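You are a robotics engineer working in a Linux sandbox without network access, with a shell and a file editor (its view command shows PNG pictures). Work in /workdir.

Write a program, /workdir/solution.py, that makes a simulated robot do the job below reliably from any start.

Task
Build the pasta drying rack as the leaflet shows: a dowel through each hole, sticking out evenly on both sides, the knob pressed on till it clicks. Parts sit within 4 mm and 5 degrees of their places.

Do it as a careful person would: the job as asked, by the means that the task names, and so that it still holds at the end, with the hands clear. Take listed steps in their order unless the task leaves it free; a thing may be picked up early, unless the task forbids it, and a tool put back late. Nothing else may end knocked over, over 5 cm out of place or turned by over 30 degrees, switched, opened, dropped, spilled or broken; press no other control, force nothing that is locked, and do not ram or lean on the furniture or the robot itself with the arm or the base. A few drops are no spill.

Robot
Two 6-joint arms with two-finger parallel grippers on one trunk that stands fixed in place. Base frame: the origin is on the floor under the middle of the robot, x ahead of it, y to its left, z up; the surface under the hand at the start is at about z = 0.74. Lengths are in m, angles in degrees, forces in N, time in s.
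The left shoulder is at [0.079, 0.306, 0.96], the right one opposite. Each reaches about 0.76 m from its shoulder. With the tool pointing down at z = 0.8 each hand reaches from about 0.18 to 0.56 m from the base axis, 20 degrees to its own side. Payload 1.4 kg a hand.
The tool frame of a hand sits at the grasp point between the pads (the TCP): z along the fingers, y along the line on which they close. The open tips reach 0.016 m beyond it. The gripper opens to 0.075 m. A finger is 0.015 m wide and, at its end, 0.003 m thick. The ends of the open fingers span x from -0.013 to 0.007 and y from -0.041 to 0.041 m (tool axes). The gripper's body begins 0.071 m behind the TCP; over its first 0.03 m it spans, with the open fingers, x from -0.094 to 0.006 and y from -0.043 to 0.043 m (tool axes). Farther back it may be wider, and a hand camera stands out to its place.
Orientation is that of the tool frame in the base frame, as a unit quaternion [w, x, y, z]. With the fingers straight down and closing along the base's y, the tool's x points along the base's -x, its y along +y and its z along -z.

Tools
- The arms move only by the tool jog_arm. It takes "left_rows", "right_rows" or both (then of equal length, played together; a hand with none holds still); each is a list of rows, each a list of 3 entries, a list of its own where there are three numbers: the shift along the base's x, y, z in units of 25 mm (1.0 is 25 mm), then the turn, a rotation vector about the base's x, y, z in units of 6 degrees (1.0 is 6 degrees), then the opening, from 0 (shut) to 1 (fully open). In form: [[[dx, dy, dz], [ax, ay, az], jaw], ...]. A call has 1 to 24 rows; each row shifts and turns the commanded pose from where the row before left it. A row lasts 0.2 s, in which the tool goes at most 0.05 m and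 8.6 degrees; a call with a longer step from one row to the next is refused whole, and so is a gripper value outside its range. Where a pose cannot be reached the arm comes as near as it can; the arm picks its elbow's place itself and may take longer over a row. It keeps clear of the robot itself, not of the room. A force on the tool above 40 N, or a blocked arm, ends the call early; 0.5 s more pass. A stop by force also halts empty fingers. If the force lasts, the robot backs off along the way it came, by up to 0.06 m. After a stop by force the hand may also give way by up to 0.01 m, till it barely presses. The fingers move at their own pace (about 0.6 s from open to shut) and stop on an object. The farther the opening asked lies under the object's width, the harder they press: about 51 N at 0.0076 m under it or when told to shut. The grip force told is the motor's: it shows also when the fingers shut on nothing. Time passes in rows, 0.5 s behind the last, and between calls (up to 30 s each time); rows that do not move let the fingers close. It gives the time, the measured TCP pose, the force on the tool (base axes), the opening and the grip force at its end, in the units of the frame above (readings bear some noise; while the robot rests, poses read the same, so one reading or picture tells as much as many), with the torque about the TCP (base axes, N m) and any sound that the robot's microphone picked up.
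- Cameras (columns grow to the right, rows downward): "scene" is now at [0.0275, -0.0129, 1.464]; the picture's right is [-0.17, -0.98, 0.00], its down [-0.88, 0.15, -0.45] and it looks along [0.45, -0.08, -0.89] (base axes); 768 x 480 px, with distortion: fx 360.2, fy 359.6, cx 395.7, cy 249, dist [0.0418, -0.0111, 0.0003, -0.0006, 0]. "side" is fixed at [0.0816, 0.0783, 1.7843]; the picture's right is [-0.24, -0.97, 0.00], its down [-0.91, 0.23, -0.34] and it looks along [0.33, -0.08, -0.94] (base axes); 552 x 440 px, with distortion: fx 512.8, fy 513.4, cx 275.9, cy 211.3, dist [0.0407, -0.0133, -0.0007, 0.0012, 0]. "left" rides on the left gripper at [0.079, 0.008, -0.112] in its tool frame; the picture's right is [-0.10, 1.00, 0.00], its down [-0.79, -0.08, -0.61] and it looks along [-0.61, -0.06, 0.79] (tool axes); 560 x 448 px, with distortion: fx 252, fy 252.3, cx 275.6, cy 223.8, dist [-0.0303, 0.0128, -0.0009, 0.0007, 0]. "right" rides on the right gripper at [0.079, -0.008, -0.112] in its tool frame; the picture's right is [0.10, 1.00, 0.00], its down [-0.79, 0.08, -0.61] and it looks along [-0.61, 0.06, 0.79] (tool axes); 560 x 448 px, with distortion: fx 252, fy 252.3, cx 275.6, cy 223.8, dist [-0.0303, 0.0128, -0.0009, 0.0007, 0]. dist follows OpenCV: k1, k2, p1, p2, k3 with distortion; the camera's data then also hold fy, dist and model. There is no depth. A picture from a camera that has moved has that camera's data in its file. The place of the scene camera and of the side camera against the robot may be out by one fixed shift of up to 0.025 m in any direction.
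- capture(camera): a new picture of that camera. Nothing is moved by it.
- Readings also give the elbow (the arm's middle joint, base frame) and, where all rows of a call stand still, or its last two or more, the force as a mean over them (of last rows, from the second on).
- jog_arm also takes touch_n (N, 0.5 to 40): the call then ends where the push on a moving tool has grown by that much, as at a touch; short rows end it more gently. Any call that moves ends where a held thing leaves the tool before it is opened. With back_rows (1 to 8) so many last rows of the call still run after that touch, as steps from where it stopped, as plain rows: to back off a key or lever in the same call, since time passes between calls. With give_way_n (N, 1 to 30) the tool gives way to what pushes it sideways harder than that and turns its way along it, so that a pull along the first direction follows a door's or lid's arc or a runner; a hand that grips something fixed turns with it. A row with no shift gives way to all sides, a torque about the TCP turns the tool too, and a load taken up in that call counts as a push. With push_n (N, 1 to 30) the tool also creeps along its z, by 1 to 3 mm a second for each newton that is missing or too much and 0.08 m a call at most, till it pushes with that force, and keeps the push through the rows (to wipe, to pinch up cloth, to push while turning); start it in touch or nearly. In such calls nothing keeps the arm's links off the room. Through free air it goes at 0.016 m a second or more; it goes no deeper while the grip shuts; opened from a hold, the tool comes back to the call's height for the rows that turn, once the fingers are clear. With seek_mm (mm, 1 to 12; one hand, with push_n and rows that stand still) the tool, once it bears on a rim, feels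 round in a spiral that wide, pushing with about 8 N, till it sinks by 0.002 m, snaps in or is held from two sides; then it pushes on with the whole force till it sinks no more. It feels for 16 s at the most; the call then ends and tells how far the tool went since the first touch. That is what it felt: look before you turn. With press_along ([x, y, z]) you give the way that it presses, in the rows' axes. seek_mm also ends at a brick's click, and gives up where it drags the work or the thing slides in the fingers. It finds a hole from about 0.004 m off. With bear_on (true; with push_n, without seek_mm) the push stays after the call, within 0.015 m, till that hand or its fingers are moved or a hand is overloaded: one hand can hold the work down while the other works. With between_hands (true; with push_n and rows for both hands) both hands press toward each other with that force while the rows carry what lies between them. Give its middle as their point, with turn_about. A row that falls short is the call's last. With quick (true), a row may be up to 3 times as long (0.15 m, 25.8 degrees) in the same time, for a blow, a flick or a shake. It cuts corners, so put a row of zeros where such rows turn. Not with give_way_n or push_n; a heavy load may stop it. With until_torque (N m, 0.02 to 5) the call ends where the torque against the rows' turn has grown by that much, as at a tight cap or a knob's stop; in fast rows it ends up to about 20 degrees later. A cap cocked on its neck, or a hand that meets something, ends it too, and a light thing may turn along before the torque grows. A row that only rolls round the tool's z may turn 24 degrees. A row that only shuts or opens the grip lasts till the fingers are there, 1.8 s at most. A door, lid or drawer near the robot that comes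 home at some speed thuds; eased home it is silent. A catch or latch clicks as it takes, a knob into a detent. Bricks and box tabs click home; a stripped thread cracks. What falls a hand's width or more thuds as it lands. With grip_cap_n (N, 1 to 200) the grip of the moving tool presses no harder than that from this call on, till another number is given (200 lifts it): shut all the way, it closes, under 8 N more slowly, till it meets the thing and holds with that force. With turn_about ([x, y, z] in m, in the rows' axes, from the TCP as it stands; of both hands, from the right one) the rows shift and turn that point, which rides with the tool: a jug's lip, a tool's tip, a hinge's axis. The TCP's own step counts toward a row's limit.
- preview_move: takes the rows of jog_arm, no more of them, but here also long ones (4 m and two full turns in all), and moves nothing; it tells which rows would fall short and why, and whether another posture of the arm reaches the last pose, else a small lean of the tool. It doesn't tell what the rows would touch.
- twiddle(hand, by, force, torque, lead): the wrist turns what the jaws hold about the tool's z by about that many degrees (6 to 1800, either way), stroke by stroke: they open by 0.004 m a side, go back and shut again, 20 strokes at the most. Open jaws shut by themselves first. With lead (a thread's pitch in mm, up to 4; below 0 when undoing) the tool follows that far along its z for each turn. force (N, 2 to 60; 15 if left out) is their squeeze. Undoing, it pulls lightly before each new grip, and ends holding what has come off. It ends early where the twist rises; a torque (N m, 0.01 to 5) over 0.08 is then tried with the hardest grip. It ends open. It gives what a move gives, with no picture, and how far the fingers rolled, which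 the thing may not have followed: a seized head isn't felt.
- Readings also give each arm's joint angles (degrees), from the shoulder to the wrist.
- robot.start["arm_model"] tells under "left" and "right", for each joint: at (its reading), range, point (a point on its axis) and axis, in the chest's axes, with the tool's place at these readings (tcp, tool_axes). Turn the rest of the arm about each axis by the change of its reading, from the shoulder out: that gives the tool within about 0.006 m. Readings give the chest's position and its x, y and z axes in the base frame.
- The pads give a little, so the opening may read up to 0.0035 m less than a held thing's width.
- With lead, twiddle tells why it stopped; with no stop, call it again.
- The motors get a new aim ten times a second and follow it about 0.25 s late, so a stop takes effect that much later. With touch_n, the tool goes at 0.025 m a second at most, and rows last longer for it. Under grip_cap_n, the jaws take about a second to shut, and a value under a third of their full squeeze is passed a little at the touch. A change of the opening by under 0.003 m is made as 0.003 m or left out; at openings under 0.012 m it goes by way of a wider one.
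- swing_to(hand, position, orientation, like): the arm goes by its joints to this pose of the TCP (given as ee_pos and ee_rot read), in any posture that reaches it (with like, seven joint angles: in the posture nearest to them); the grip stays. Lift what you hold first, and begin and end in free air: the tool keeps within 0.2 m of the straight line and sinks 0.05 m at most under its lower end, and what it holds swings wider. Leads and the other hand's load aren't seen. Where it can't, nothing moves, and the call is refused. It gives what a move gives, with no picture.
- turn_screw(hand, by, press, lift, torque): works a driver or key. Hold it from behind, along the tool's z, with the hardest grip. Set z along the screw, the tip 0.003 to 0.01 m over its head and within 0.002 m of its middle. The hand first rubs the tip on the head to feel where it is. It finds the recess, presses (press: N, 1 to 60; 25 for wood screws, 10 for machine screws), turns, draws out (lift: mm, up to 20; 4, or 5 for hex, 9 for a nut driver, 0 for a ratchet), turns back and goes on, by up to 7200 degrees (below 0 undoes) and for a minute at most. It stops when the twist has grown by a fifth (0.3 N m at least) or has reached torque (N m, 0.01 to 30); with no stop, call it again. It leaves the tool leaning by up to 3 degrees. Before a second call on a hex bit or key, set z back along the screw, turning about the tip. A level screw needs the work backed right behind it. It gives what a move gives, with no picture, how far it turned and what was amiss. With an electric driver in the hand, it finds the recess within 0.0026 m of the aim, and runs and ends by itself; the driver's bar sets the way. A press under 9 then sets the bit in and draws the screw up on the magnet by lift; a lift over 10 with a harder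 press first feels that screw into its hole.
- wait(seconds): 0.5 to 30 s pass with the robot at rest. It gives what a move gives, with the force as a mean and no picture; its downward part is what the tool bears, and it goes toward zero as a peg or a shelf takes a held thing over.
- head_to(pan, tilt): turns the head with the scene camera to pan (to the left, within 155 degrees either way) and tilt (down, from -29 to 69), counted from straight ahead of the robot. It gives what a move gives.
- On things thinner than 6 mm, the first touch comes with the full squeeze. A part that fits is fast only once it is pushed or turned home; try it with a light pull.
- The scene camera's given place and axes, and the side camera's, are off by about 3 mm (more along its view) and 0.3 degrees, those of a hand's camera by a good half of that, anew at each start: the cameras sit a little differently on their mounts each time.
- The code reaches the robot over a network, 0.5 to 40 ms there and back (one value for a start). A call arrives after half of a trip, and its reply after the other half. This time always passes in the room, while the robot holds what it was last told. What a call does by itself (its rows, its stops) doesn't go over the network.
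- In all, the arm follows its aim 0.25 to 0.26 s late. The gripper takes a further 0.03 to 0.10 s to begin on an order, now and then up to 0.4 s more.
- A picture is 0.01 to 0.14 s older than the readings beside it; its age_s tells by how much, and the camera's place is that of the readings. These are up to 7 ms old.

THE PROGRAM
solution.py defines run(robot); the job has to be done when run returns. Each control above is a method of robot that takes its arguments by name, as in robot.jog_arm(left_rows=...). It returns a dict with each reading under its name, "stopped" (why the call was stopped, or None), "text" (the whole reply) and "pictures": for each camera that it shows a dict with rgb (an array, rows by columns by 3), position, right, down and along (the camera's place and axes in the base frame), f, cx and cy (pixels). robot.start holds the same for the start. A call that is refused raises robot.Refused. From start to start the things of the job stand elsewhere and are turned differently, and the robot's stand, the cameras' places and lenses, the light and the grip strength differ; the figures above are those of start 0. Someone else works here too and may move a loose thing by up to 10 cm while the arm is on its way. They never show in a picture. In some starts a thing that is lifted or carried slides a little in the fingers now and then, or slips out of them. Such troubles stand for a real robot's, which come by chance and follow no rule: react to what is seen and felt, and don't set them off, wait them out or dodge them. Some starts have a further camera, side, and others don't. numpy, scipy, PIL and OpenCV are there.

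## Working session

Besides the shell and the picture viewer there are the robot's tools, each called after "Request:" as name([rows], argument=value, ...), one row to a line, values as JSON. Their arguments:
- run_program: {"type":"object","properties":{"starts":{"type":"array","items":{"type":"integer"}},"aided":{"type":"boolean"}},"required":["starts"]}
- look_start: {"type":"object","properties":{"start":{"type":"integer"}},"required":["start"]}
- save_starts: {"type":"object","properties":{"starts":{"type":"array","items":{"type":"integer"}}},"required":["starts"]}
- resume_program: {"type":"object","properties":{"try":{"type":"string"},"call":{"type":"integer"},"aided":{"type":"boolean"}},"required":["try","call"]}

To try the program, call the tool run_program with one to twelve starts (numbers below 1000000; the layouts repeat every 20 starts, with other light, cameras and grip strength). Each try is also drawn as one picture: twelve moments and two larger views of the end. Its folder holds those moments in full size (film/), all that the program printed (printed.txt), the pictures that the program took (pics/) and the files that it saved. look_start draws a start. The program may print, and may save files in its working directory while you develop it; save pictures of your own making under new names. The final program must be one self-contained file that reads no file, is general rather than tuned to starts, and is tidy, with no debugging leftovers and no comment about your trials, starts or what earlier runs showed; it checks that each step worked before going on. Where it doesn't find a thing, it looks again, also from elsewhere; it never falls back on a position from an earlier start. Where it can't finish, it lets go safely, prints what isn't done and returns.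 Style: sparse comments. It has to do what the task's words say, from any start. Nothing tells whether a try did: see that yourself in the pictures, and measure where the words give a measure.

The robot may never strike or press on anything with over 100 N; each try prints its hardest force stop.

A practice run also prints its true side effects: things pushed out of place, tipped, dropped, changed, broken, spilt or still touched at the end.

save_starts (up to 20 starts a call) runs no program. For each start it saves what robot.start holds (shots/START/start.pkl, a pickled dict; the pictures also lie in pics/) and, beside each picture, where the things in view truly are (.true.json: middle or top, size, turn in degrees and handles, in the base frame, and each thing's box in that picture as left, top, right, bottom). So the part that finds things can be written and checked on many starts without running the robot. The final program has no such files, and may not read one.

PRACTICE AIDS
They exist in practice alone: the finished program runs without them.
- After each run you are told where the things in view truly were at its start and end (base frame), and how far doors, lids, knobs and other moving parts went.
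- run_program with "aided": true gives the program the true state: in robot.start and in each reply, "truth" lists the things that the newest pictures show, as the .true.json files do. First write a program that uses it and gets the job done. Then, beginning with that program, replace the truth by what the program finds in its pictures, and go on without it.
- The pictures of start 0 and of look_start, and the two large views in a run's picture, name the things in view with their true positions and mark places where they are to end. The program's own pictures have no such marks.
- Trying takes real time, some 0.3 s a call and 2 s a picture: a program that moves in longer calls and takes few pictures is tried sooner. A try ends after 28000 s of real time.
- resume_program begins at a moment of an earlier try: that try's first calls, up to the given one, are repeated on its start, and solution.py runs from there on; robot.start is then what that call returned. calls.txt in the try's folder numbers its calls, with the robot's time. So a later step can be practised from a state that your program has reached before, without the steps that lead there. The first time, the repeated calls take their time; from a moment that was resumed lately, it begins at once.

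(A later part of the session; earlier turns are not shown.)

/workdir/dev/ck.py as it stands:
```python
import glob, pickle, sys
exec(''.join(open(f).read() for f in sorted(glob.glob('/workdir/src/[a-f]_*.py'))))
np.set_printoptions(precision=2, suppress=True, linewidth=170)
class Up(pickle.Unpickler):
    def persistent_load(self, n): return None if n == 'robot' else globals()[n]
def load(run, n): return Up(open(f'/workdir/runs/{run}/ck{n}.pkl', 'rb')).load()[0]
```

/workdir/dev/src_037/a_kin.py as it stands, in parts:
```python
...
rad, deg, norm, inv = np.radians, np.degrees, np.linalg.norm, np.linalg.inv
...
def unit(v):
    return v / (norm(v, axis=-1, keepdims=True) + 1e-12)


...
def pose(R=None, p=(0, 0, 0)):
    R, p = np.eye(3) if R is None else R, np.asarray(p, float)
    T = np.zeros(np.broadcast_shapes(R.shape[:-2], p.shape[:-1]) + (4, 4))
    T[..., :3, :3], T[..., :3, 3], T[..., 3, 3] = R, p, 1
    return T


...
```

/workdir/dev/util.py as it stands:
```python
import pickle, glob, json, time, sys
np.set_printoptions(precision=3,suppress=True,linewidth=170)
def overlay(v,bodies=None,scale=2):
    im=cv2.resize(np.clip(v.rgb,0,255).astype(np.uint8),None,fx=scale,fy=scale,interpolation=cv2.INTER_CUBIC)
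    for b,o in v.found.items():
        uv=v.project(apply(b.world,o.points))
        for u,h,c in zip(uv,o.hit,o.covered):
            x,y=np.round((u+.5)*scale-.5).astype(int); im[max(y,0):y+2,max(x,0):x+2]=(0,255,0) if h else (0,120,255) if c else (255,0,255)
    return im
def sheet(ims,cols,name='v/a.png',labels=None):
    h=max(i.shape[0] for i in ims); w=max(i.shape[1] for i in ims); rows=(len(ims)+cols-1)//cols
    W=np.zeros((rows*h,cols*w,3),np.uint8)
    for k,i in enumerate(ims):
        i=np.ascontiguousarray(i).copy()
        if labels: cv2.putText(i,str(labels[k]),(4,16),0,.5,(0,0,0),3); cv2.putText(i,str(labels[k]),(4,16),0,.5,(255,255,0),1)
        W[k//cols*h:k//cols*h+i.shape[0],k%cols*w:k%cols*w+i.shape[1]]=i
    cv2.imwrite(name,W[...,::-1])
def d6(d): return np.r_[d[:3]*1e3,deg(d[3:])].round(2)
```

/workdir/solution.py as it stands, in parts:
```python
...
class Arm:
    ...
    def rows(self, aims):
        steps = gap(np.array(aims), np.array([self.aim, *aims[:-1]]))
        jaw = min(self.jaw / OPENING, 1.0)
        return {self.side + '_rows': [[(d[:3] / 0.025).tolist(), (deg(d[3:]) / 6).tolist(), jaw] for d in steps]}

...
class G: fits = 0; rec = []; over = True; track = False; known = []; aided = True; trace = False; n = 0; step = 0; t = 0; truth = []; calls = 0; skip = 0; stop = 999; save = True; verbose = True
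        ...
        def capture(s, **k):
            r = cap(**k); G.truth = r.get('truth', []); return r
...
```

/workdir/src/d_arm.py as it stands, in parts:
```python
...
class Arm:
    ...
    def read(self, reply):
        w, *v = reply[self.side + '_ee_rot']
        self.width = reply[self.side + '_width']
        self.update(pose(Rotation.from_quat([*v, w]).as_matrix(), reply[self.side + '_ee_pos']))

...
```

```bash
cd /workdir; cat dev/hook.py; cat dev/exp17.py; cat dev/lg.sh; cat dev/an35.py
```

```text
# ---- dev hook
import pickle, glob, time, traceback
np.set_printoptions(precision=2, suppress=True, linewidth=170)
class G: fits = 0; rec = []; over = True; track = False; known = []; aided = True; trace = False; n = 0; step = 0; t = 0; truth = []; calls = 0; skip = 0; stop = 999; save = True; verbose = True
def d6(d): return np.r_[d[:3] * 1e3, deg(d[3:])].round(1)
def overlay(v, scale=1.5):
    im = cv2.resize(np.clip(v.rgb, 0, 255).astype(np.uint8), None, fx=scale, fy=scale, interpolation=cv2.INTER_CUBIC)
    for b, o in v.found.items():
        uv = v.project(apply(b.world, o.points))
        for u, h, c in zip(uv, o.hit, o.covered):
            x, y = np.round((u + .5) * scale - .5).astype(int); im[max(y, 0):y + 2, max(x, 0):x + 2] = (0, 255, 0) if h else (0, 120, 255) if c else (255, 0, 255)
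    return im
def support(views, body):
    outlines = [v.found[body] for v in views if body in getattr(v, 'found', {})]
    return sum(o.weight @ o.hit for o in outlines), sum(o.weight @ ~o.covered for o in outlines)
_measure, _fit = Outline.measure, Belief.fit
def _m(self, reach): _measure(self, reach); self.view.found[self.body] = self
def _f(self, views, *a, **k):
    for v in views: v.found = {}
    G.fits += 1
    return _fit(self, views, *a, **k)
Outline.measure, Belief.fit = _m, _f
def nm(rig, b): return HANDLING[b.shape].name[0] + (str(rig.dowels.index(b)) if b in rig.dowels else '')
def log(*a): print('%6.1f' % G.t, *a, flush=True)
STD = ('stops so far', 'time', 'left_', 'right_', 'chest', 'head pan', 'left joints allow', 'right joints allow')
def wrap_method(cls, name):
    def deco(f):
        old = getattr(cls, name)
        setattr(cls, name, lambda self, *a, **k: f(old, self, *a, **k))
    return deco
@wrap_method(Rig, 'call')
def _(old, self, name, **kw):
    r = old(self, name, **kw); G.t = r['time']; G.calls += 1; G.last = r
    odd = [l for l in r['text'].split('\n') if l and not l.startswith(STD)]
    if odd or r['stopped']: log('   !!', [l[:150] for l in odd] or r['stopped'])
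    for side in ('left', 'right'):
        if norm(r[side + '_wrist_force']) > 27 and side + '_rows' in kw: log('   force', side, r[side + '_wrist_force'], [f.name for f in traceback.extract_stack() if f.name not in ('_', 'play', 'shift', 'line')][-3:])
    if G.track and name == 'jog_arm':
        G.calls += 1; c = self.robot.capture(camera='scene'); track(self, c.get('truth', []), ' '.join(f.name for f in traceback.extract_stack() if f.name not in ('_', '<lambda>', 'logged', '<module>'))[-60:])
    return r
@wrap_method(Arm, 'reaches')
def _(old, self, aims):
    G.calls += 1; r = old(self, aims)
    if not r: log('   preview says no', self.side)
    return r
@wrap_method(Rig, 'picture')
def _(old, self, arm=None):
    cap = self.robot.capture
    class R:
        def capture(s, **k):
            r = cap(**k); G.truth = r.get('truth', []); return r
    robot, self.robot = self.robot, R()
    try: v = old(self, arm)
    finally: self.robot = robot
    track(self, G.truth, f'pic {G.n}')
    if G.trace: log('     ', G.n, true_state(G.truth))
    G.calls += 1; v.call = G.calls; v.gain = self.gains[arm.side if arm else 'scene']; v.n = G.n; G.n += 1; v.name = arm.side if arm else 'scene'; v.truth = G.truth
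    return v
def track(rig, truth, where):
    for o in truth:
        c = np.array(o['centre']) * 1e3
        if c[2] > 775 and o['name'] != 'leaflet' or not any(w in o['name'] for w in ('rack foot', 'rack post', 'dowel', 'knob', 'leaflet')) or c[1] > 550: continue
        same = [k for k in G.known if k[0] == o['name']]
        k = min(same, key=lambda k: norm(k[1] - c)) if same else None
        many = o['name'] in ('long dowel', 'short peppermint stick') or o['name'] == 'dowel rest' and (k is None or norm(k[1] - c) > 250)
        if k is None or many and norm(k[1] - c) > 3:
            G.known.append([o['name'], c, o['yaw']])
            if G.t > G.t0 + 15 and k is not None: log('   TRUTH new', o['name'], c, o['yaw'], '@', where)
        elif norm(k[1] - c) > 3 or abs((k[2] - o['yaw'] + 90) % 180 - 90) > 2.5 and 'knob' not in o['name']:
            log('   TRUTH moved', o['name'], k[1], k[2], '->', c, o['yaw'], '@', where); k[1:] = c, o['yaw']
def dump(v):
    if G.save: cv2.imwrite(f'o{v.n:03d}_{v.name}.jpg', overlay(v)[..., ::-1])
@wrap_method(Rig, 'observe')
def _(old, self, views, bodies):
    before = {b: b.world for b in bodies}; held = {b: b.T for b in bodies if b.parent in [a.hand for a in self.arms]}
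    G.fits = 0; r = old(self, views, bodies); fits = G.fits
    if fits > 1 and any(b in self.things for b in bodies):
        with self.belief.supposing(): self.belief.fit(views, [b for b in bodies if b in self.things], self.things, (1.5,))
    for v in views: dump(v)
    errors(self, views, [b for b in bodies if b not in r])
    who = {a.hand: a.side for a in self.arms}; who.update({self.foot: 'f', self.post: 'p', None: None})
    G.rec.append(dict(t=G.t, step=G.step, views=[(v.call, v.name, v.n, v.eye.world, v.beads.astype(np.float32), v.gain, v.truth) for v in views],
                      things={nm(self, b): (b.world, who[b.parent]) for b in self.things}, hands={a.side: a.T for a in self.arms},
                      bodies=[nm(self, b) for b in bodies if b not in r], where=[f.name for f in traceback.extract_stack() if f.name != '_'][-3:]))
    for b, T in held.items():
        d = gap(inv(T), inv(b.T)); d = gap(b.T @ inv(T), np.eye(4))
        if norm(d[:3]) > .0035 or norm(d[3:]) > rad(2.2): log('   inhand', *[v.n for v in views], nm(self, b), d6(d))
    big = any(norm(gap(b.world, before[b])[:3]) > 0.004 for b in bodies if b is self.foot or b.rides_on(self.foot))
    if G.verbose or r or big and G.step > 6:
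        log('  see', f'x{fits}', ' '.join(f'{v.n}{v.name[0]}' for v in views), ' '.join('%s %.0f/%.0f' % (nm(self, b), *support(views, b)) for b in bodies if support(views, b)[1] > 0),
            '| moved', d6(gap(bodies[0].world, before[bodies[0]])) if bodies else '', 'ASTRAY ' + ' '.join(nm(self, b) for b in r) if r else '')
    return r
@wrap_method(Rig, 'find')
def _(old, self, view):
    old(self, view); self.belief.save()
    with self.belief.supposing(): self.belief.fit([view], self.things, self.things) if self.things else 0; dump(view)
    log('  find', view.n, 'missing', [nm(self, b) for b in self.missing])
@wrap_method(Job, 'pick')
def _(old, self, plan):
    g = np.argmin(abs(HANDLING[plan.body.shape].grasps - plan.grasp).sum((1, 2)))
    log(' pick', nm(self, plan.body), plan.arm.side, 'grasp', g, 'comfort %.0f' % plan.comfort, plan.body.place * 1e3)
    old(self, plan); log(' held width %.4f' % plan.arm.width)
@wrap_method(Job, 'put_down')
def _(old, self, arm, place):
    b = arm.load; log(' put', nm(self, b), place[:3, 3] * 1e3); old(self, arm, place); log(' put off', d6(gap(b.world, place)))
@wrap_method(Job, 'enter')
def _(old, self, plan, host, sights):
    log(' enter', nm(self, plan.body), plan.arm.side, 'comfort %.0f' % plan.comfort, 'way', (host.world @ plan.seat)[:3, :3] @ HANDLING[plan.body.shape].way)
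    r = old(self, plan, host, sights); log(' entered', d6(gap(plan.body.world, host.world @ plan.seat))); return r
@wrap_method(Job, 'steer')
def _(old, self, arm, k, w, short, dip):
    x = self.holes[k].world[:3, 0]
    if short < norm(self.offset(k)) - 1e-6: G.slide.append('%.0f(%.1f/%.1f)' % (1e3 * norm(self.offset(k)), -deg(x[2] * np.sign(x @ w)), deg(self.post.world[:3, 2] @ w)))
    elif dip > DIP: G.slide.append('JAM')
    return old(self, arm, k, w, short, dip)
@wrap_method(Job, 'slide')
def _(old, self, arm, k):
    G.slide = []; f = self.foot.world
    try: old(self, arm, k)
    finally: log(' slide', *G.slide, 'foot', d6(gap(self.foot.world, f))[[0, 1, 5]])
@wrap_method(Job, 'regrip')
def _(old, self, k):
    log(' REGRIP', self.offset(k) * 1e3); return old(self, k)
_overshoot = overshoot
def overshoot(views, body, others):
    d = _overshoot(views, body, others)
    if d: log('   slid', *[v.n for v in views], HANDLING[body.shape].name, '%.0f' % (d * 1e3))
    return d if G.over or body.parent is None and abs(d) > 0.007 else 0
def errors(rig, views, bodies):
    truth = {(o['name'], *o['centre']): o for v in views for o in v.truth}.values(); out = []
    def err(b):
        c = apply(b.world, {FOOT: .015 * Z, POST: .141 * Z}.get(b.shape, 0 * Z))
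        t = [np.array(o['centre']) for o in truth if o['name'] == {FOOT: 'rack foot', POST: 'rack post', KNOB: 'red knob', DOWEL: 'long dowel'}[b.shape]]
        return min((c - p for p in t), key=norm) if t else None
    for b in bodies:
        if b not in rig.things or b.parent is None and len(bodies) > 3 or err(b) is None: continue
        e = err(b); ref = rig.foot if b is rig.post else rig.post
        if ref in bodies and ref is not b and b is not rig.foot and err(ref) is not None: e = e - err(ref); lim = .0032
        else: lim = .006
        if norm(e) > lim: out.append('%s %s' % (nm(rig, b), (e @ b.world[:3, :3] * 1e3).round(0)))
    if out: log('   ERR', *[v.n for v in views], *out)
def true_state(truth):
    post = [o for o in truth if o['name'] == 'rack post']
    if not post: return ''
    c = np.array(post[0]['centre']); out = []
    for o in sorted((o for o in truth if o['name'] == 'long dowel' and o['centre'][2] > .8), key=lambda o: o['centre'][2]):
        d = np.array(o['centre']) - c; a = rad(o['yaw']); w = np.array([np.cos(a), np.sin(a), 0]); w *= np.sign(w[0])
        out.append('%d:%.1f' % (round((o['centre'][2] - .832) / .024), 1e3 * d @ w))
    return 'TRUE post %s ' % (c * 1e3) + ' '.join(out)
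class Pk(pickle.Pickler):
    def persistent_id(self, o):
        for n in ('FOOT', 'POST', 'DOWEL', 'KNOB'):
            if o is globals()[n]: return n
        if isinstance(o, type) and globals().get(o.__name__) is o: return o.__name__
        if o is self.robot: return 'robot'
class Up(pickle.Unpickler):
    def persistent_load(self, n): return self.robot if n == 'robot' else globals()[n]
class Stop(Exception): pass
@wrap_method(Job, 'attempt')
def _(old, self, step, *a):
    G.step += 1
    if G.step <= G.skip: return
    def logged(*a):
        try: return step(*a)
        except Trouble as e: log('TROUBLE', str(e)[:70], '@', [f'{f.name}:{f.lineno}' for f in traceback.extract_tb(e.__traceback__) if f.name not in ('_', '<lambda>', 'logged')]); raise
    log('STEP', G.step, step.__name__, *a)
    r = old(self, logged, *a)
    if G.aided and G.step > 7: G.calls += 1; log('  ', true_state(self.robot.capture(camera='scene').get('truth', [])), '| est', *['%.1f' % (-1e3 * norm(self.offset(k)) * np.sign(self.offset(k)[0])) for k in range(8) if self.holes[k]])
    with open(f'ck{G.step}.pkl', 'wb') as f: p = Pk(f); p.robot = self.robot; p.dump((self, G.n, G.calls, G.t))
    log('checkpoint', G.step, 'call', G.calls, 'cpu %.0f' % time.process_time())
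    if G.step >= G.stop: raise Stop
    return r
def run(robot):
    if G.skip:
        u = Up(open(glob.glob(f'/workdir/runs/{G.run}*/ck{G.skip}.pkl')[0], 'rb')); u.robot = robot; job, G.n, G.calls, G.t = u.load()
    else: job = Job(robot)
    G.t0 = G.t
    try: job.build()
    except Trouble as trouble: job.give_up(trouble)
    except Stop: pass
    finally: pickle.dump(G.rec, open('rec.pkl', 'wb'))
# keep the tool's reply short: the log goes to a file
_logf = open('log.txt', 'w')
def log(*a): print('%6.1f' % G.t, *a, file=_logf, flush=True)
def aimat(job, arm, k, w0, short, dip, yaw):
    T, centre = arm.load.world, apply(job.foot.world, job.post.T[:3, 3] + HOLES[k] * Z)
    a = job.post.world[:3, :3] @ hole_axis(k); a = unit(a * [1, 1, 0]) * np.sign(a @ w0)
    way = unit(turn(Z, yaw) @ a - rad(dip) * Z)
    R = rot(np.cross(T[:3, 0], way) * np.sign(T[:3, 0] @ way)) @ T[:3, :3]
    ring = centre - 0.008 * a + G.dy * np.cross(Z, a) / 1000 + G.dz * Z / 1000
    return arm.error(pose(R, ring + way * (0.008 - short)) @ inv(arm.load.T))
def state(job, k, w0):
    x = job.holes[k].world[:3, 0]; x = x * np.sign(x @ w0); a = job.post.world[:3, :3] @ hole_axis(k); a = a * np.sign(a @ w0)
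    arm = [m for m in job.arms if m.load][0]; F = np.array([w0, np.cross(Z, w0), Z]); hole = apply(job.post.world, HOLES[k] * Z)
    wind = apply(arm.aim @ inv(arm.told), hole) - hole; D = job.holes[k].place; off = D + x * ((hole - D) @ x) - hole
    return '%.1f dip %.1f yaw %.1f lean %.1f/%.1f off %s wind %s' % (1e3 * norm(job.offset(k)), -deg(x[2]), deg(np.cross(a, x)[2]), -deg(a[2]), deg(job.post.world[:3, 2] @ F[1]), (F[1:] @ off * 1e3).round(1), (F @ wind * 1e3).round(0))
def slide(self, arm, k):
    dowel = self.holes[k]; bodies = [dowel, self.post, self.foot]; w0 = unit(self.offset(k) * [1, 1, 0])
    def look():
        self.jostle(); self.belief.loosen(self.foot, spread([3, 0, 0], 0, np.c_[w0, np.cross(Z, w0), Z])); self.slacken(dowel, 0.3, 0.15)
        self.observe([self.picture(arm.other), self.picture()], bodies)
    for dip, yaw, dy, dz in G.trials:
        G.dy = G.dz = 0
        for _ in range(4):
            arm.shift(aimat(self, arm, k, w0, norm(self.offset(k)), -1 if norm(self.offset(k)) < .135 else 0, 0), 0.004, 0)
            arm.shift(aimat(self, arm, k, w0, 0.143, -1 if norm(self.offset(k)) < .135 else 0, 0), 0.003); look()
            if norm(self.offset(k)) > 0.1385: break
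            log('      back', state(self, k, w0))
        G.dy, G.dz = dy, dz
        for _ in range(2):
            arm.shift(aimat(self, arm, k, w0, 0.143, dip, yaw), 0.003); look()
        s, f = state(self, k, w0), self.foot.place
        arm.shift(0.019 * unit(turn(Z, yaw) @ w0 - rad(dip) * Z), 0.003); look()
        log('TRIAL', dip, yaw, dy, dz, '|', s, '->', state(self, k, w0), 'foot %.1f' % (1e3 * (self.foot.place - f) @ w0), true_state(G.truth)[-9:])
    raise Stop
Job.slide = slide
G.trials = [(0, 0, 0, 0), (0, 0, 2, 0), (0, 0, 0, 0), (0, 0, -2, 0), (0, 0, 0, 0), (0, 0, 0, 2), (0, 0, 0, -2), (0, 0, 0, 0), (3.3, 0, 0, 0), (0, 0, 0, 0), (0, 0, 1, 0), (0, 0, 2, 0), (0, 0, 3, 0), (0, 0, 0, 1.5), (0, 0, 0, -1.5), (0, 0, -1.5, 0), (0, 0, 0, 0)]
#!/bin/bash
# lg.sh RUN START [pattern-to-drop]
grep -v "None \['stops so far" /workdir/runs/$1_start$2/log.txt | grep -v "checkpoint\|held width" | cut -c1-${3:-200}
exec(open('/workdir/dev/ck.py').read())
run, lo, hi = sys.argv[1], int(sys.argv[2]), int(sys.argv[3])
for r in pickle.load(open(f'/workdir/runs/{run}/rec.pkl', 'rb')):
    v = r['views'][0]
    if not lo <= v[2] <= hi: continue
    held = [k for k, (T, p) in r['things'].items() if p in ('left', 'right')]
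    if not held: continue
    D, P = r['things'][held[0]][0], r['things']['p'][0]
    tr = {}
    for o in v[6]:
        if o['name'] in ('rack post', 'rack foot') or o['name'] == 'long dowel' and norm(np.array(o['centre']) - D[:3, 3]) < 0.03: tr[o['name']] = o
    w = D[:3, 0] * np.sign(D[:3, 0] @ (P[:3, 3] - D[:3, 3]) + 0 ); s = unit(np.cross(Z, w))
    yaw = lambda x: deg(np.arctan2(x[1], x[0]))
    m = lambda a: (a + 45) % 90 - 45
    e = 'est dyaw %.1f side %.1f dip %.1f' % (m(yaw(D[:3, 0]) - yaw(P[:3, 0])), 1e3 * (D[:3, 3] - P[:3, 3]) @ s, -deg(w[2]))
    t = ''
    if 'long dowel' in tr and 'rack post' in tr:
        d, p = tr['long dowel'], tr['rack post']; c = np.array(d['centre']) - p['centre']
        t = 'true dyaw %.1f (d %.1f est %.1f, p %.1f est %.1f) along %.1f z %.1f' % (m(d['yaw'] - p['yaw']), m(d['yaw']), m(yaw(D[:3, 0])), m(p['yaw']), m(yaw(P[:3, 0])), 1e3 * c @ w, 1e3 * d['centre'][2])
        if 'rack foot' in tr: t += ' foot %.1f lean %s' % (m(tr['rack foot']['yaw']), 1e3 * np.array([w, s]) @ (np.array(p['centre']) - tr['rack foot']['centre']))
    print(v[2], v[1][0], r['where'][-2][:8], e, '|', t)
```

```bash
cd /workdir; dev/lg.sh 037 32 220 | sed -n '/STEP 8/,$p' | head -30; ls runs/037_start32 | head -20; sed -n 112,150p runs/037_start32/calls.txt | cut -c1-150
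```

```text
 193.8 STEP 8 thread 0 0.0052
 193.8  pick d4 left grasp 14 comfort 16 [434.08 262.9  756.93]
 203.5    ERR 33 d4 [ 0. -6. -0.]
 205.0    ERR 34 d4 [ 0. -6. -0.]
 210.0  enter d4 left comfort 15 way [ 0.7   0.71 -0.03]
 220.5    ERR 37 38 d4 [-2. -4.  2.] f [-7. -0.  1.]
 225.7    ERR 39 d4 [-2. -4.  3.] f [-8. -0.  1.]
 227.1    ERR 40 d4 [-2. -4.  4.] f [-8. -0.  1.]
 233.9    ERR 41 f [-8. -0.  0.]
 233.9    inhand 41 d4 [ 0.8 -0.8  3.8 -0.   0.8  0.2]
 235.3    ERR 42 d4 [-1. -3.  0.] f [-8. -0.  0.]
 236.6    ERR 43 d4 [-0. -3. -1.] f [-8. -0.  0.]
 238.3    ERR 44 d4 [-1. -3. -2.] f [-7. -0.  0.]
 239.7    ERR 45 d4 [-2. -3. -2.] f [-7. -0.  0.]
 240.9    ERR 46 d4 [-1. -3. -2.] f [-7. -0.  0.]
 242.5    ERR 47 d4 [-2. -3. -1.] f [-7. -0.  0.]
 249.3    ERR 48 d4 [-1. -3. -1.] f [-7. -0.  0.]
 249.3  entered [-95.3 -97.8   0.6   0.8  -1.    0.4]
 252.7    ERR 49 f [-8. -0.  0.]
 255.2    TRUTH moved rack foot [444.  23. 755.] -135.0 -> [447.  24. 755.] -136.0 @ pic 50
 255.2    ERR 50 f [-7.  0.  0.]
 257.3    ERR 51 d4 [-4. -1. -0.] f [-7. -0.  0.]
 260.6    TRUTH moved rack foot [447.  24. 755.] -136.0 -> [458.  34. 755.] -136.0 @ pic 52
 260.6    ERR 52 f [-7. -0.  0.]
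 260.6   see x1 52r d4 47/60 p 137/151 f 57/57 | moved [-0.5  0.4  1.7  0.4 -0.4  0.2] 
 262.8    TRUTH moved rack foot [458.  34. 755.] -136.0 -> [451.  29. 755.] -136.0 @ pic 53
 262.8    slid 53 dowel 6
 262.8    ERR 53 f [-8. -1.  0.]
 262.8    inhand 53 d4 [ 6.1 -0.1 -0.8 -0.  -0.2 -0.1]
 262.8   see x3 53r d4 40/56 p 126/133 f 56/56 | moved [ 4.3  4.  -2.5 -0.3  0.3 -0. ] 
calls.txt
ck1.pkl
ck2.pkl
ck3.pkl
ck4.pkl
ck5.pkl
ck6.pkl
ck7.pkl
film
film.png
log.txt
o000_scene.jpg
o001_left.jpg
o002_left.jpg
o003_left.jpg
o004_left.jpg
o005_right.jpg
o006_right.jpg
o007_right.jpg
o008_right.jpg
112 190.9 s jog_arm
113 192.1 s jog_arm
114 193.8 s jog_arm
115 193.8 s capture
116 194.1 s preview_move
117 198.9 s jog_arm
118 199.2 s preview_move
119 203.5 s jog_arm
120 203.6 s capture
121 205.0 s jog_arm
122 205.0 s capture
123 206.6 s jog_arm
124 207.8 s jog_arm
125 208.9 s jog_arm
126 210.0 s jog_arm
127 210.0 s capture
128 210.1 s capture
129 211.7 s preview_move
130 217.0 s jog_arm
131 220.5 s jog_arm
132 220.5 s capture
133 220.6 s capture
134 221.1 s preview_move
135 225.7 s jog_arm
136 225.7 s capture
137 227.1 s jog_arm
138 227.1 s capture
139 227.3 s preview_move
140 232.6 s jog_arm
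141 233.9 s jog_arm
142 233.9 s capture
143 235.3 s jog_arm
144 235.3 s capture
145 236.6 s jog_arm
146 236.6 s capture
147 238.3 s jog_arm
148 238.4 s capture
149 239.7 s jog_arm
150 239.7 s capture
```

```bash
cd /workdir; python dev/an35.py 037_start32 30 62; cat runs/041_start32/log.txt | cut -c1-220 | head -50
```

```text
30 r confirm est dyaw 0.0 side 0.0 dip 0.0 | 
31 r confirm est dyaw 0.0 side 0.0 dip 0.0 | 
35 l pick est dyaw -41.1 side 236.7 dip -0.3 | true dyaw -41.0 (d 4.0 est 4.2, p -45.0 est -44.8) along 0.9 z 792.0 foot -45.0 lean [0.7 0. ]
37 l line_up est dyaw 0.7 side 6.1 dip 2.6 | true dyaw -1.0 (d 44.0 est -44.6, p -45.0 est 44.7) along -169.8 z 833.0 foot -45.0 lean [-6.05  0.  ]
39 r confirm est dyaw -0.1 side 4.6 dip 3.4 | true dyaw -1.0 (d 44.0 est 45.0, p -45.0 est -45.0) along -168.9 z 833.0 foot -45.0 lean [-8.04  0.  ]
40 r confirm est dyaw -0.0 side -0.5 dip 1.7 | true dyaw -1.0 (d 44.0 est 45.0, p -45.0 est -45.0) along -160.9 z 831.0 foot -45.0 lean [-3.91  0.  ]
41 r confirm est dyaw 0.0 side -0.5 dip 0.8 | true dyaw -1.0 (d 44.0 est -44.9, p -45.0 est -44.9) along -161.8 z 831.0 foot -45.0 lean [-1.83  0.  ]
42 r confirm est dyaw -0.1 side -1.5 dip 0.7 | true dyaw -1.0 (d 44.0 est -45.0, p -45.0 est -44.9) along -161.9 z 834.0 foot -45.0 lean [-1.72  0.  ]
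43 r confirm est dyaw -0.1 side -1.9 dip 0.9 | true dyaw -1.0 (d 44.0 est -44.9, p -45.0 est -44.9) along -161.7 z 836.0 foot -45.0 lean [-2.2  0. ]
44 r confirm est dyaw 0.2 side 2.3 dip 0.8 | true dyaw 0.0 (d -45.0 est -44.6, p -45.0 est -44.8) along -154.0 z 834.0 foot -45.0 lean [-1.85  0.  ]
45 r confirm est dyaw 0.4 side 0.4 dip 1.0 | true dyaw 0.0 (d -45.0 est -44.4, p -45.0 est -44.8) along -153.9 z 836.0 foot -45.0 lean [-2.25  0.  ]
46 r confirm est dyaw 0.2 side -1.3 dip 0.9 | true dyaw 0.0 (d -45.0 est -44.6, p -45.0 est -44.8) along -154.7 z 836.0 foot -45.0 lean [-2.1  0. ]
47 r confirm est dyaw 0.2 side 0.2 dip 0.8 | true dyaw 0.0 (d -45.0 est -44.6, p -45.0 est -44.8) along -154.0 z 834.0 foot -45.0 lean [-1.89  0.  ]
48 r confirm est dyaw 0.4 side -1.2 dip 0.5 | true dyaw 1.0 (d -45.0 est -44.8, p 44.0 est 44.8) along -135.3 z 832.0 foot -45.0 lean [-1.15  0.  ]
49 r slide est dyaw 0.2 side 0.1 dip 1.5 | true dyaw 0.0 (d 44.0 est 44.8, p 44.0 est 44.6) along -110.3 z 835.0 foot -45.0 lean [-2.79  2.12]
50 r slide est dyaw 0.5 side 0.6 dip 1.9 | true dyaw 0.0 (d 44.0 est -44.8, p 44.0 est 44.7) along -97.9 z 835.0 foot 44.0 lean [-0.09 -0.01]
51 r confirm est dyaw 0.7 side 1.6 dip 1.1 | true dyaw 0.0 (d 44.0 est -44.5, p 44.0 est 44.8) along -99.3 z 835.0 foot 44.0 lean [0.95 0.68]
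52 r slide est dyaw 0.4 side 0.3 dip 3.2 | true dyaw 0.0 (d 44.0 est 44.9, p 44.0 est 44.5) along -96.7 z 838.0 foot 44.0 lean [-3.22  0.01]
53 r confirm est dyaw 0.9 side 1.1 dip 2.0 | true dyaw 0.0 (d 44.0 est -44.6, p 44.0 est 44.5) along -97.8 z 838.0 foot 44.0 lean [-1.94 -0.02]
54 r slide est dyaw 1.4 side 4.5 dip 3.4 | true dyaw -1.0 (d 43.0 est -44.5, p 44.0 est 44.1) along -97.2 z 839.0 foot 44.0 lean [-3.76 -0.03]
55 r confirm est dyaw 1.6 side 4.3 dip 2.7 | true dyaw 0.0 (d 44.0 est -44.2, p 44.0 est 44.2) along -97.1 z 839.0 foot 44.0 lean [-2.92 -0.76]
56 r slide est dyaw 1.0 side 1.5 dip 3.8 | true dyaw 0.0 (d 43.0 est 44.5, p 43.0 est 43.5) along -97.6 z 840.0 foot 43.0 lean [-3.25  0.05]
57 r confirm est dyaw 1.2 side 1.8 dip 3.2 | true dyaw 0.0 (d 43.0 est 44.7, p 43.0 est 43.5) along -97.5 z 840.0 foot 43.0 lean [-3.37 -1.39]
58 r slide est dyaw 0.6 side -0.3 dip 4.4 | true dyaw -1.0 (d 42.0 est 43.4, p 43.0 est 42.7) along -96.4 z 841.0 foot 43.0 lean [-4.69 -1.25]
59 r confirm est dyaw 1.0 side 0.9 dip 3.7 | true dyaw -1.0 (d 42.0 est 43.7, p 43.0 est 42.7) along -97.0 z 841.0 foot 43.0 lean [-3.78 -2.01]
60 r slide est dyaw 0.7 side -0.7 dip 3.7 | true dyaw 0.0 (d 42.0 est 42.6, p 42.0 est 42.0) along -97.2 z 841.0 foot 42.0 lean [-3.61 -1.92]
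61 r confirm est dyaw 0.8 side -0.9 dip 3.1 | true dyaw 0.0 (d 42.0 est 42.7, p 42.0 est 41.9) along -97.7 z 840.0 foot 42.0 lean [-2.27 -3.33]
62 r slide est dyaw 0.3 side -2.0 dip 4.1 | true dyaw 0.0 (d 41.0 est 41.4, p 41.0 est 41.1) along -96.2 z 841.0 foot 41.0 lean [-4.62 -3.22]
 193.8 STEP 8 thread 0 0.0052
 193.8  pick d4 left grasp 14 comfort 16 [434.08 262.9  756.93]
 204.8    ERR 34 d4 [ 0. -6. -0.]
 212.6  held width 0.0088
 212.6  enter d4 left comfort 15 way [ 0.7   0.71 -0.03]
 223.6    TRUTH new dowel rest [ 397. -234.  748.] -91.0 @ pic 37
 223.6    ERR 37 38 d4 [-4. -4.  4.] f [-7. -0.  1.]
 228.8    ERR 39 d4 [-3. -5.  3.] f [-8. -0.  1.]
 230.2    ERR 40 d4 [ 0. -4.  3.] f [-8. -0.  1.]
 237.0    ERR 41 f [-7. -0.  1.]
 237.0    inhand 41 d4 [ 0.1 -0.9  4.4 -0.1  0.9  0.2]
 238.5    ERR 42 f [-7. -0.  1.]
 239.8    ERR 43 f [-7. -0.  0.]
 241.3    ERR 44 f [-7. -0.  0.]
 242.8    ERR 45 f [-7. -0.  0.]
 244.3    ERR 46 f [-7. -0.  0.]
 245.8    ERR 47 f [-7. -0.  0.]
 247.1    ERR 48 f [-7. -0.  0.]
 253.9    ERR 49 d4 [-1. -4. -2.] f [-7. -1.  0.]
 253.9  entered [-94.9 -98.5   1.2   0.9  -0.5   0.2]
 256.2    ERR 50 51 d4 [-3. -2. -1.] f [-7. -1.  0.]
 257.7    ERR 52 53 d4 [-2. -2. -1.] f [-7. -1.  0.]
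 259.2    ERR 54 55 d4 [-1. -3. -1.] f [-7. -1.  0.]
 261.9    ERR 56 57 f [-7. -1.  0.]
 261.9 TRIAL 0 0 0 0 | 141.3 dip -0.6 yaw 0.2 lean 0.1/-0.1 off [ 0.9 -0.3] wind [-0. -1.  2.] -> 122.9 dip -0.7 yaw 0.3 lean 0.1/0.2 off [1.2 0. ] wind [ 0. -1.  1.] foot 0.1  0:-123.1
 265.4    ERR 58 59 d4 [-3. -1. -1.] f [-7. -1.  0.]
 267.1    ERR 60 61 f [-7. -1.  0.]
 268.8    ERR 62 63 f [-7. -1.  0.]
 271.6    ERR 64 65 f [-7. -1.  0.]
 271.6 TRIAL 0 0 2 0 | 142.4 dip -0.4 yaw -0.0 lean 0.1/0.3 off [1.2 0.3] wind [-1. -2.  1.] -> 125.7 dip -0.2 yaw -0.4 lean 0.1/-0.0 off [1.2 0.4] wind [ 1. -1.  1.] foot -0.0  0:-126.0
 275.0    TRUTH moved rack foot [445.  21. 755.] -135.0 -> [441.  19. 755.] -135.0 @ pic 66
 275.0    ERR 66 67 d4 [-3. -1. -2.] f [-7. -0.  0.]
 275.0   see x1 66r 67s d4 73/84 p 231/247 f 100/101 | moved [ 0.2 -0.2 -1.1 -0.2  0.2 -0. ] 
 275.0       back 132.5 dip -1.6 yaw 0.4 lean -1.7/-0.3 off [1.1 0.9] wind [-3. -3. -2.]
 278.0    TRUTH moved rack foot [441.  19. 755.] -135.0 -> [437.  15. 755.] -136.0 @ pic 68
 278.0    ERR 68 69 d4 [-4. -0. -1.] f [-7. -0.  0.]
 278.0   see x1 68r 69s d4 70/82 p 228/242 f 100/101 | moved [ 0.2 -0.2 -0.3 -0.1  0.1 -0. ] 
 278.0       back 132.9 dip -1.1 yaw 0.0 lean -1.3/-0.5 off [1.3 0.7] wind [-6. -6. -3.]
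 280.8    TRUTH moved rack foot [437.  15. 755.] -136.0 -> [432.  10. 755.] -136.0 @ pic 70
 280.8    ERR 70 71 d4 [-5. -1. -2.] f [-7. -1.  0.]
 280.8   see x1 70r 71s d4 74/80 p 216/228 f 98/98 | moved [-0.2  0.2 -0.5 -0.1  0.1  0. ] 
 280.8       back 133.0 dip -1.0 yaw 0.1 lean -1.4/-0.7 off [0.9 0.6] wind [-6. -7. -5.]
 283.6    TRUTH moved rack foot [432.  10. 755.] -136.0 -> [428.   6. 755.] -136.0 @ pic 72
 283.6    ERR 72 73 d4 [-4. -2.  0.] f [-7. -1.  0.]
 283.6   see x1 72r 73s d4 68/77 p 220/231 f 99/99 | moved [-0.1  0.1  0.1  0.  -0.   0. ] 
 283.6       back 132.9 dip -1.1 yaw -0.1 lean -1.7/-0.8 off [0.7 0.5] wind [-7. -6. -5.]
 285.5    TRUTH moved rack foot [428.   6. 755.] -136.0 -> [422.   1. 755.] -136.0 @ pic 74
 285.5    ERR 74 75 d4 [-4. -1. -1.] f [-7.  0.  0.]
 285.5   see x1 74r 75s d4 65/74 p 228/238 f 94/95 | moved [-0.   0.  -0.3 -0.   0.  -0. ] 
 287.4    TRUTH moved rack foot [422.   1. 755.] -136.0 -> [416.  -5. 755.] -135.0 @ pic 76
```

```bash
cd /workdir; python - <<'E'
import pickle
for r in pickle.load(open('runs/037_start32/rec.pkl','rb')):
    v=r['views'][0]
    if 48<=v[2]<=56: print(v[0],v[1],v[2],r['t'])
E
sed -n 155,180p runs/037_start32/calls.txt; ls runs/037_start32/pics | sed -n 95,115p; cat dev/sh.py; cat dev/ck.py
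```

```text
157 right 48 249.3
160 right 49 252.7
162 right 50 255.2
164 right 51 257.3
167 right 52 260.6
169 right 53 262.8
172 right 54 266.4
174 right 55 268.9
177 right 56 272.1
155 247.2 s jog_arm
156 249.3 s jog_arm
157 249.3 s capture
158 250.6 s jog_arm
159 252.7 s jog_arm
160 252.8 s capture
161 255.2 s jog_arm
162 255.2 s capture
163 257.3 s jog_arm
164 257.3 s capture
165 258.5 s jog_arm
166 260.6 s jog_arm
167 260.6 s capture
168 262.8 s jog_arm
169 262.8 s capture
170 264.5 s jog_arm
171 266.4 s jog_arm
172 266.4 s capture
173 268.9 s jog_arm
174 268.9 s capture
175 270.1 s jog_arm
176 272.1 s jog_arm
177 272.1 s capture
178 274.6 s jog_arm
179 274.6 s capture
180 275.8 s jog_arm
169_right.json
169_right.png
171_right.json
171_right.png
173_right.json
173_right.png
175_right.json
175_right.png
177_right.json
177_right.png
181_right.json
181_right.png
184_right.json
184_right.png
186_right.json
186_right.png
188_right.json
188_right.png
192_right.json
192_right.png
194_right.json
import sys,glob,cv2,numpy as np
exec(open('/workdir/dev/util.py').read())
d=glob.glob(f'/workdir/runs/{sys.argv[1]}*')[0]; sc=float(sys.argv[2]); cols=int(sys.argv[3])
fs=[f for n in sys.argv[4:] for f in sorted(glob.glob(f'{d}/o{int(n):02d}_*')+glob.glob(f'{d}/o{int(n):03d}_*'))]
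fs=list(dict.fromkeys(fs))
sheet([cv2.resize(cv2.imread(f)[...,::-1],None,fx=sc,fy=sc,interpolation=cv2.INTER_AREA) for f in fs],cols,'/workdir/v/a.png',[f.split('/')[-1] for f in fs])
import glob, pickle, sys
exec(''.join(open(f).read() for f in sorted(glob.glob('/workdir/src/[a-f]_*.py'))))
np.set_printoptions(precision=2, suppress=True, linewidth=170)
class Up(pickle.Unpickler):
    def persistent_load(self, n): return None if n == 'robot' else globals()[n]
def load(run, n): return Up(open(f'/workdir/runs/{run}/ck{n}.pkl', 'rb')).load()[0]
```

```bash
cd /workdir; python - <<'E'
import cv2,numpy as np
exec(open('dev/util.py').read())
fs=['169','171','173','177','181','186']
ims=[cv2.imread(f'runs/037_start32/pics/{f}_right.png')[...,::-1] for f in fs]
sheet(ims,3,'v/a.png',fs)
E
```

```text
(no output)
```

View /workdir/v/a.png

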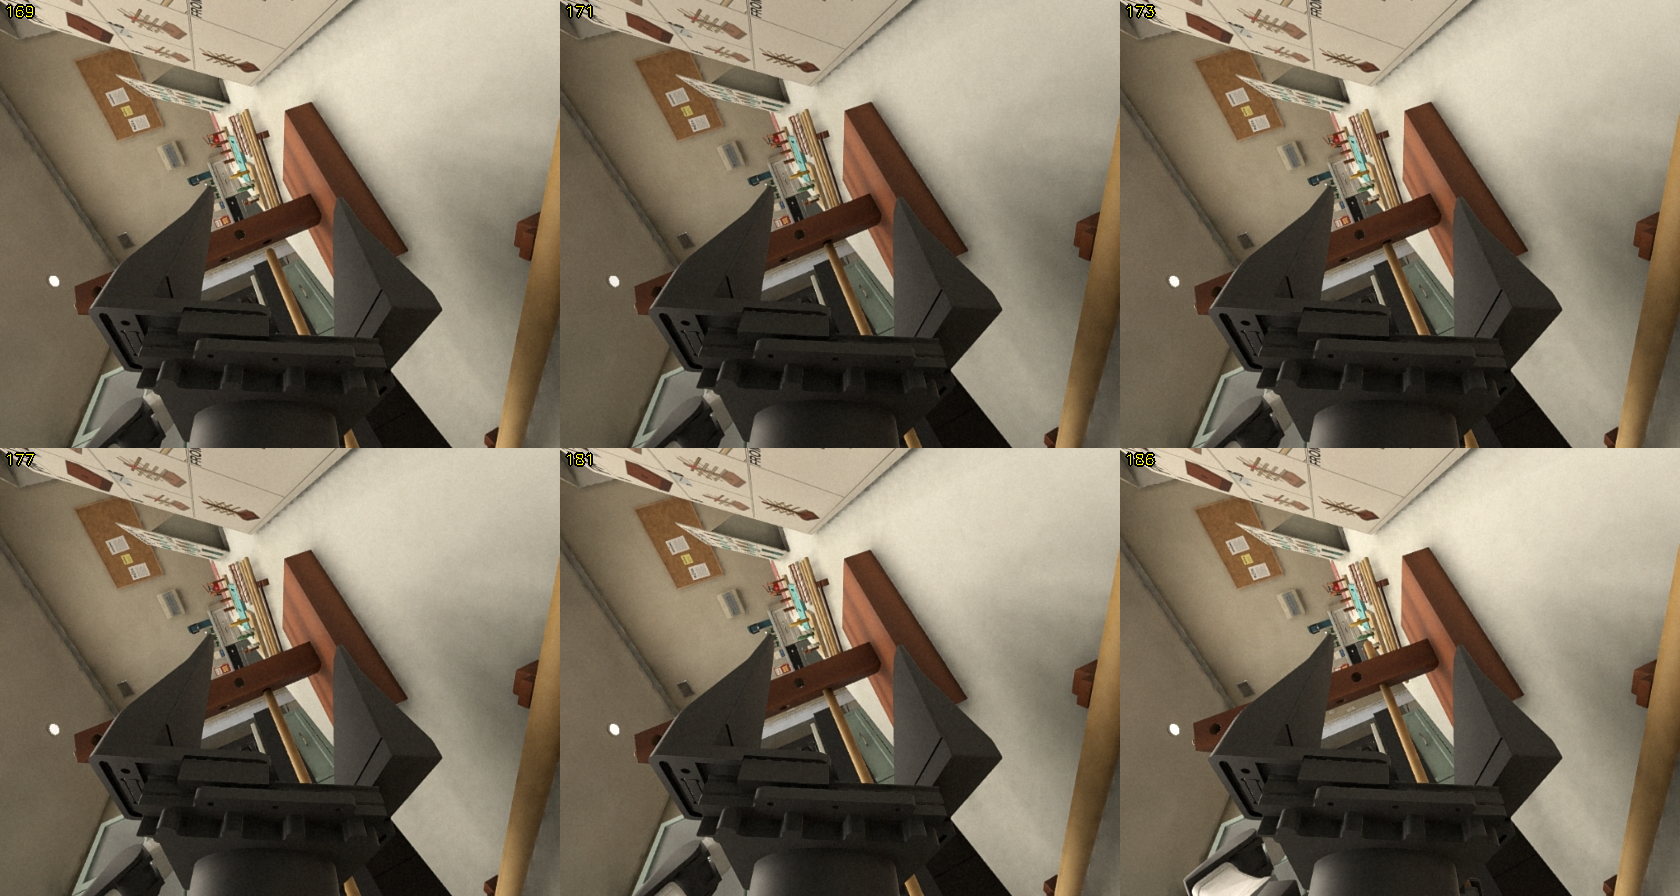

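```bash
cd /workdir; cat src/a_kin.py | sed -n 1,75p; cat > dev/exp18.py <<'E'
import pickle
np.set_printoptions(precision=1, suppress=True, linewidth=170)
def run(robot):
    r = [r for r in pickle.load(open(f'/workdir/runs/{RUN}/rec.pkl', 'rb')) if r['views'][0][2] == PIC][0]
    name, side = [(k, p) for k, (T, p) in r['things'].items() if p in ('left', 'right')][0]
    other = 'right' if side == 'left' else 'left'
    D, P = r['things'][name][0], r['things']['p'][0]
    Dh = inv(r['hands'][side]) @ D
    s = np.sign(D[:3, 0] @ (P[:3, 3] - D[:3, 3])); w = unit(D[:3, 0] * s * [1, 1, 0]); F = np.array([w, np.cross(Z, w), Z])
    S = dict(jaw=0)
    def told(rep):
        q0, *v = rep[side + '_ee_rot']; return pose(Rotation.from_quat([*v, q0]).as_matrix(), rep[side + '_ee_pos'])
    def jog(rows, **kw):
        for k in range(0, len(rows), 24):
            S['rep'] = robot.jog_arm(**{side + '_rows': [[(np.array(d[:3]) / .025).tolist(), (np.array(d[3:]) / 6).tolist(), S['jaw']] for d in rows[k:k + 24]]}, **kw)
            if S['rep']['stopped']: print('stopped', S['rep']['stopped'])
    jog([np.zeros(6)])
    T0 = told(S['rep']); Dt = T0 @ Dh; ax = Dt[:3, 0] * s; about = Dt[:3, 3] - T0[:3, 3]; about -= ax * (about @ ax)
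    lat = unit(np.cross(Z, ax)); up = np.cross(ax, lat)
    def report(tag):
        t = robot.capture(camera=other).get('truth', []); g = {}
        for o in t:
            if o['name'] in ('rack post', 'rack foot') or o['name'] == 'long dowel' and o['centre'][2] > .8: g[o['name']] = o
        c = {k: np.array(o['centre']) * 1e3 for k, o in g.items()}
        if len(c) < 3: return print(tag, 'unseen', list(c))
        print('%-14s' % tag, 'dowel-foot', F @ (c['long dowel'] - c['rack foot']), 'post-foot', (F @ (c['rack post'] - c['rack foot'])), 'foot', F[:2] @ c['rack foot'],
              'in hole %.1f' % (w @ (c['long dowel'] - c['rack foot']) - 0.6 * w @ (c['rack post'] - c['rack foot'])), 'yaws', [g[k]['yaw'] for k in ('long dowel', 'rack post', 'rack foot')],
              'F', F @ S['rep'][side + '_wrist_force'], 'told', F @ (told(S['rep'])[:3, 3] - T0[:3, 3]) * 1e3)
    def move(a=0, l=0, u=0, roll=0, n=None, tag=None):
        n = n or int(max(abs(a) / 2, abs(l) / 2, abs(u) / 2, abs(roll) / 5)) + 1
        jog([np.r_[(a * ax + l * lat + u * up) / 1000, roll * ax] / n] * n + [np.zeros(6)] * 2, turn_about=about.tolist())
        report(tag or f'a{a} l{l} u{u} r{roll}')
    report('start')
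    script(move, S, jog, report)
E
cat > dev/e18a.py <<'E'
RUN, PIC = '037_start32', 53
def script(move, S, jog, report):
    move(a=-6); move(a=10); move(a=-5)
    move(roll=20); move(a=3, roll=-40); move(a=3, roll=40); move(a=3, roll=-40); move(a=3, roll=20)
    move(a=8); move(a=-8); move(a=-8); move(a=5)
    S['jaw'] = 0.4; move(n=5, tag='open'); move(n=3, tag='open'); S['jaw'] = 0; move(n=5, tag='shut')
    move(a=8); move(a=-8); move(a=-8)
E
cat src/a_kin.py dev/exp18.py dev/e18a.py > solution.py
```

```text
"""Builds the pasta drying rack: one hand carries each part while the other hand's camera guides it in."""
from collections import namedtuple
from contextlib import contextmanager, suppress

import cv2
import numpy as np
from scipy.spatial.transform import Rotation

X, Y, Z = np.eye(3)
DOWN = np.diag([-1.0, 1.0, -1.0])
rad, deg, norm, inv = np.radians, np.degrees, np.linalg.norm, np.linalg.inv


# ---------------------------------------------------------------- poses and kinematics

def unit(v):
    return v / (norm(v, axis=-1, keepdims=True) + 1e-12)


def skew(v):
    return np.array([[0, -v[2], v[1]], [v[2], 0, -v[0]], [-v[1], v[0], 0]])


def rot(w):
    w = np.array(w, float)
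    return Rotation.from_rotvec(w.reshape(-1, 3)).as_matrix().reshape(w.shape + (3,))


def rotvec(R):
    return Rotation.from_matrix(R.reshape(-1, 3, 3)).as_rotvec().reshape(R.shape[:-1])


def turn(axis, degrees):
    return rot(np.multiply.outer(rad(degrees), axis))


def flip(R):
    return R.swapaxes(-1, -2)


def pose(R=None, p=(0, 0, 0)):
    R, p = np.eye(3) if R is None else R, np.asarray(p, float)
    T = np.zeros(np.broadcast_shapes(R.shape[:-2], p.shape[:-1]) + (4, 4))
    T[..., :3, :3], T[..., :3, 3], T[..., 3, 3] = R, p, 1
    return T


def shift(p):
    return pose(None, p)


def spin(axis, degrees):
    return pose(turn(axis, degrees))


def apply(T, P):
    P = np.asarray(P, float)
    if P.ndim == 1:
        return T[..., :3, :3] @ P + T[..., :3, 3]
    return P @ flip(T[..., :3, :3]) + T[..., None, :3, 3]


def frame(x, y, z, p):
    u, _, vt = np.linalg.svd(np.c_[x, y, z])
    return pose(u @ vt, p)


def nudge(T, d):
    """T shifted by d[:3] and turned about its own origin by d[3:], both in the parent's axes."""
    return pose(rot(d[..., 3:]) @ T[..., :3, :3], T[..., :3, 3] + d[..., :3])


def gap(A, B):
    """The nudge that takes B to A."""
    return np.concatenate([A[..., :3, 3] - B[..., :3, 3], rotvec(A[..., :3, :3] @ flip(B[..., :3, :3]))], -1)
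```

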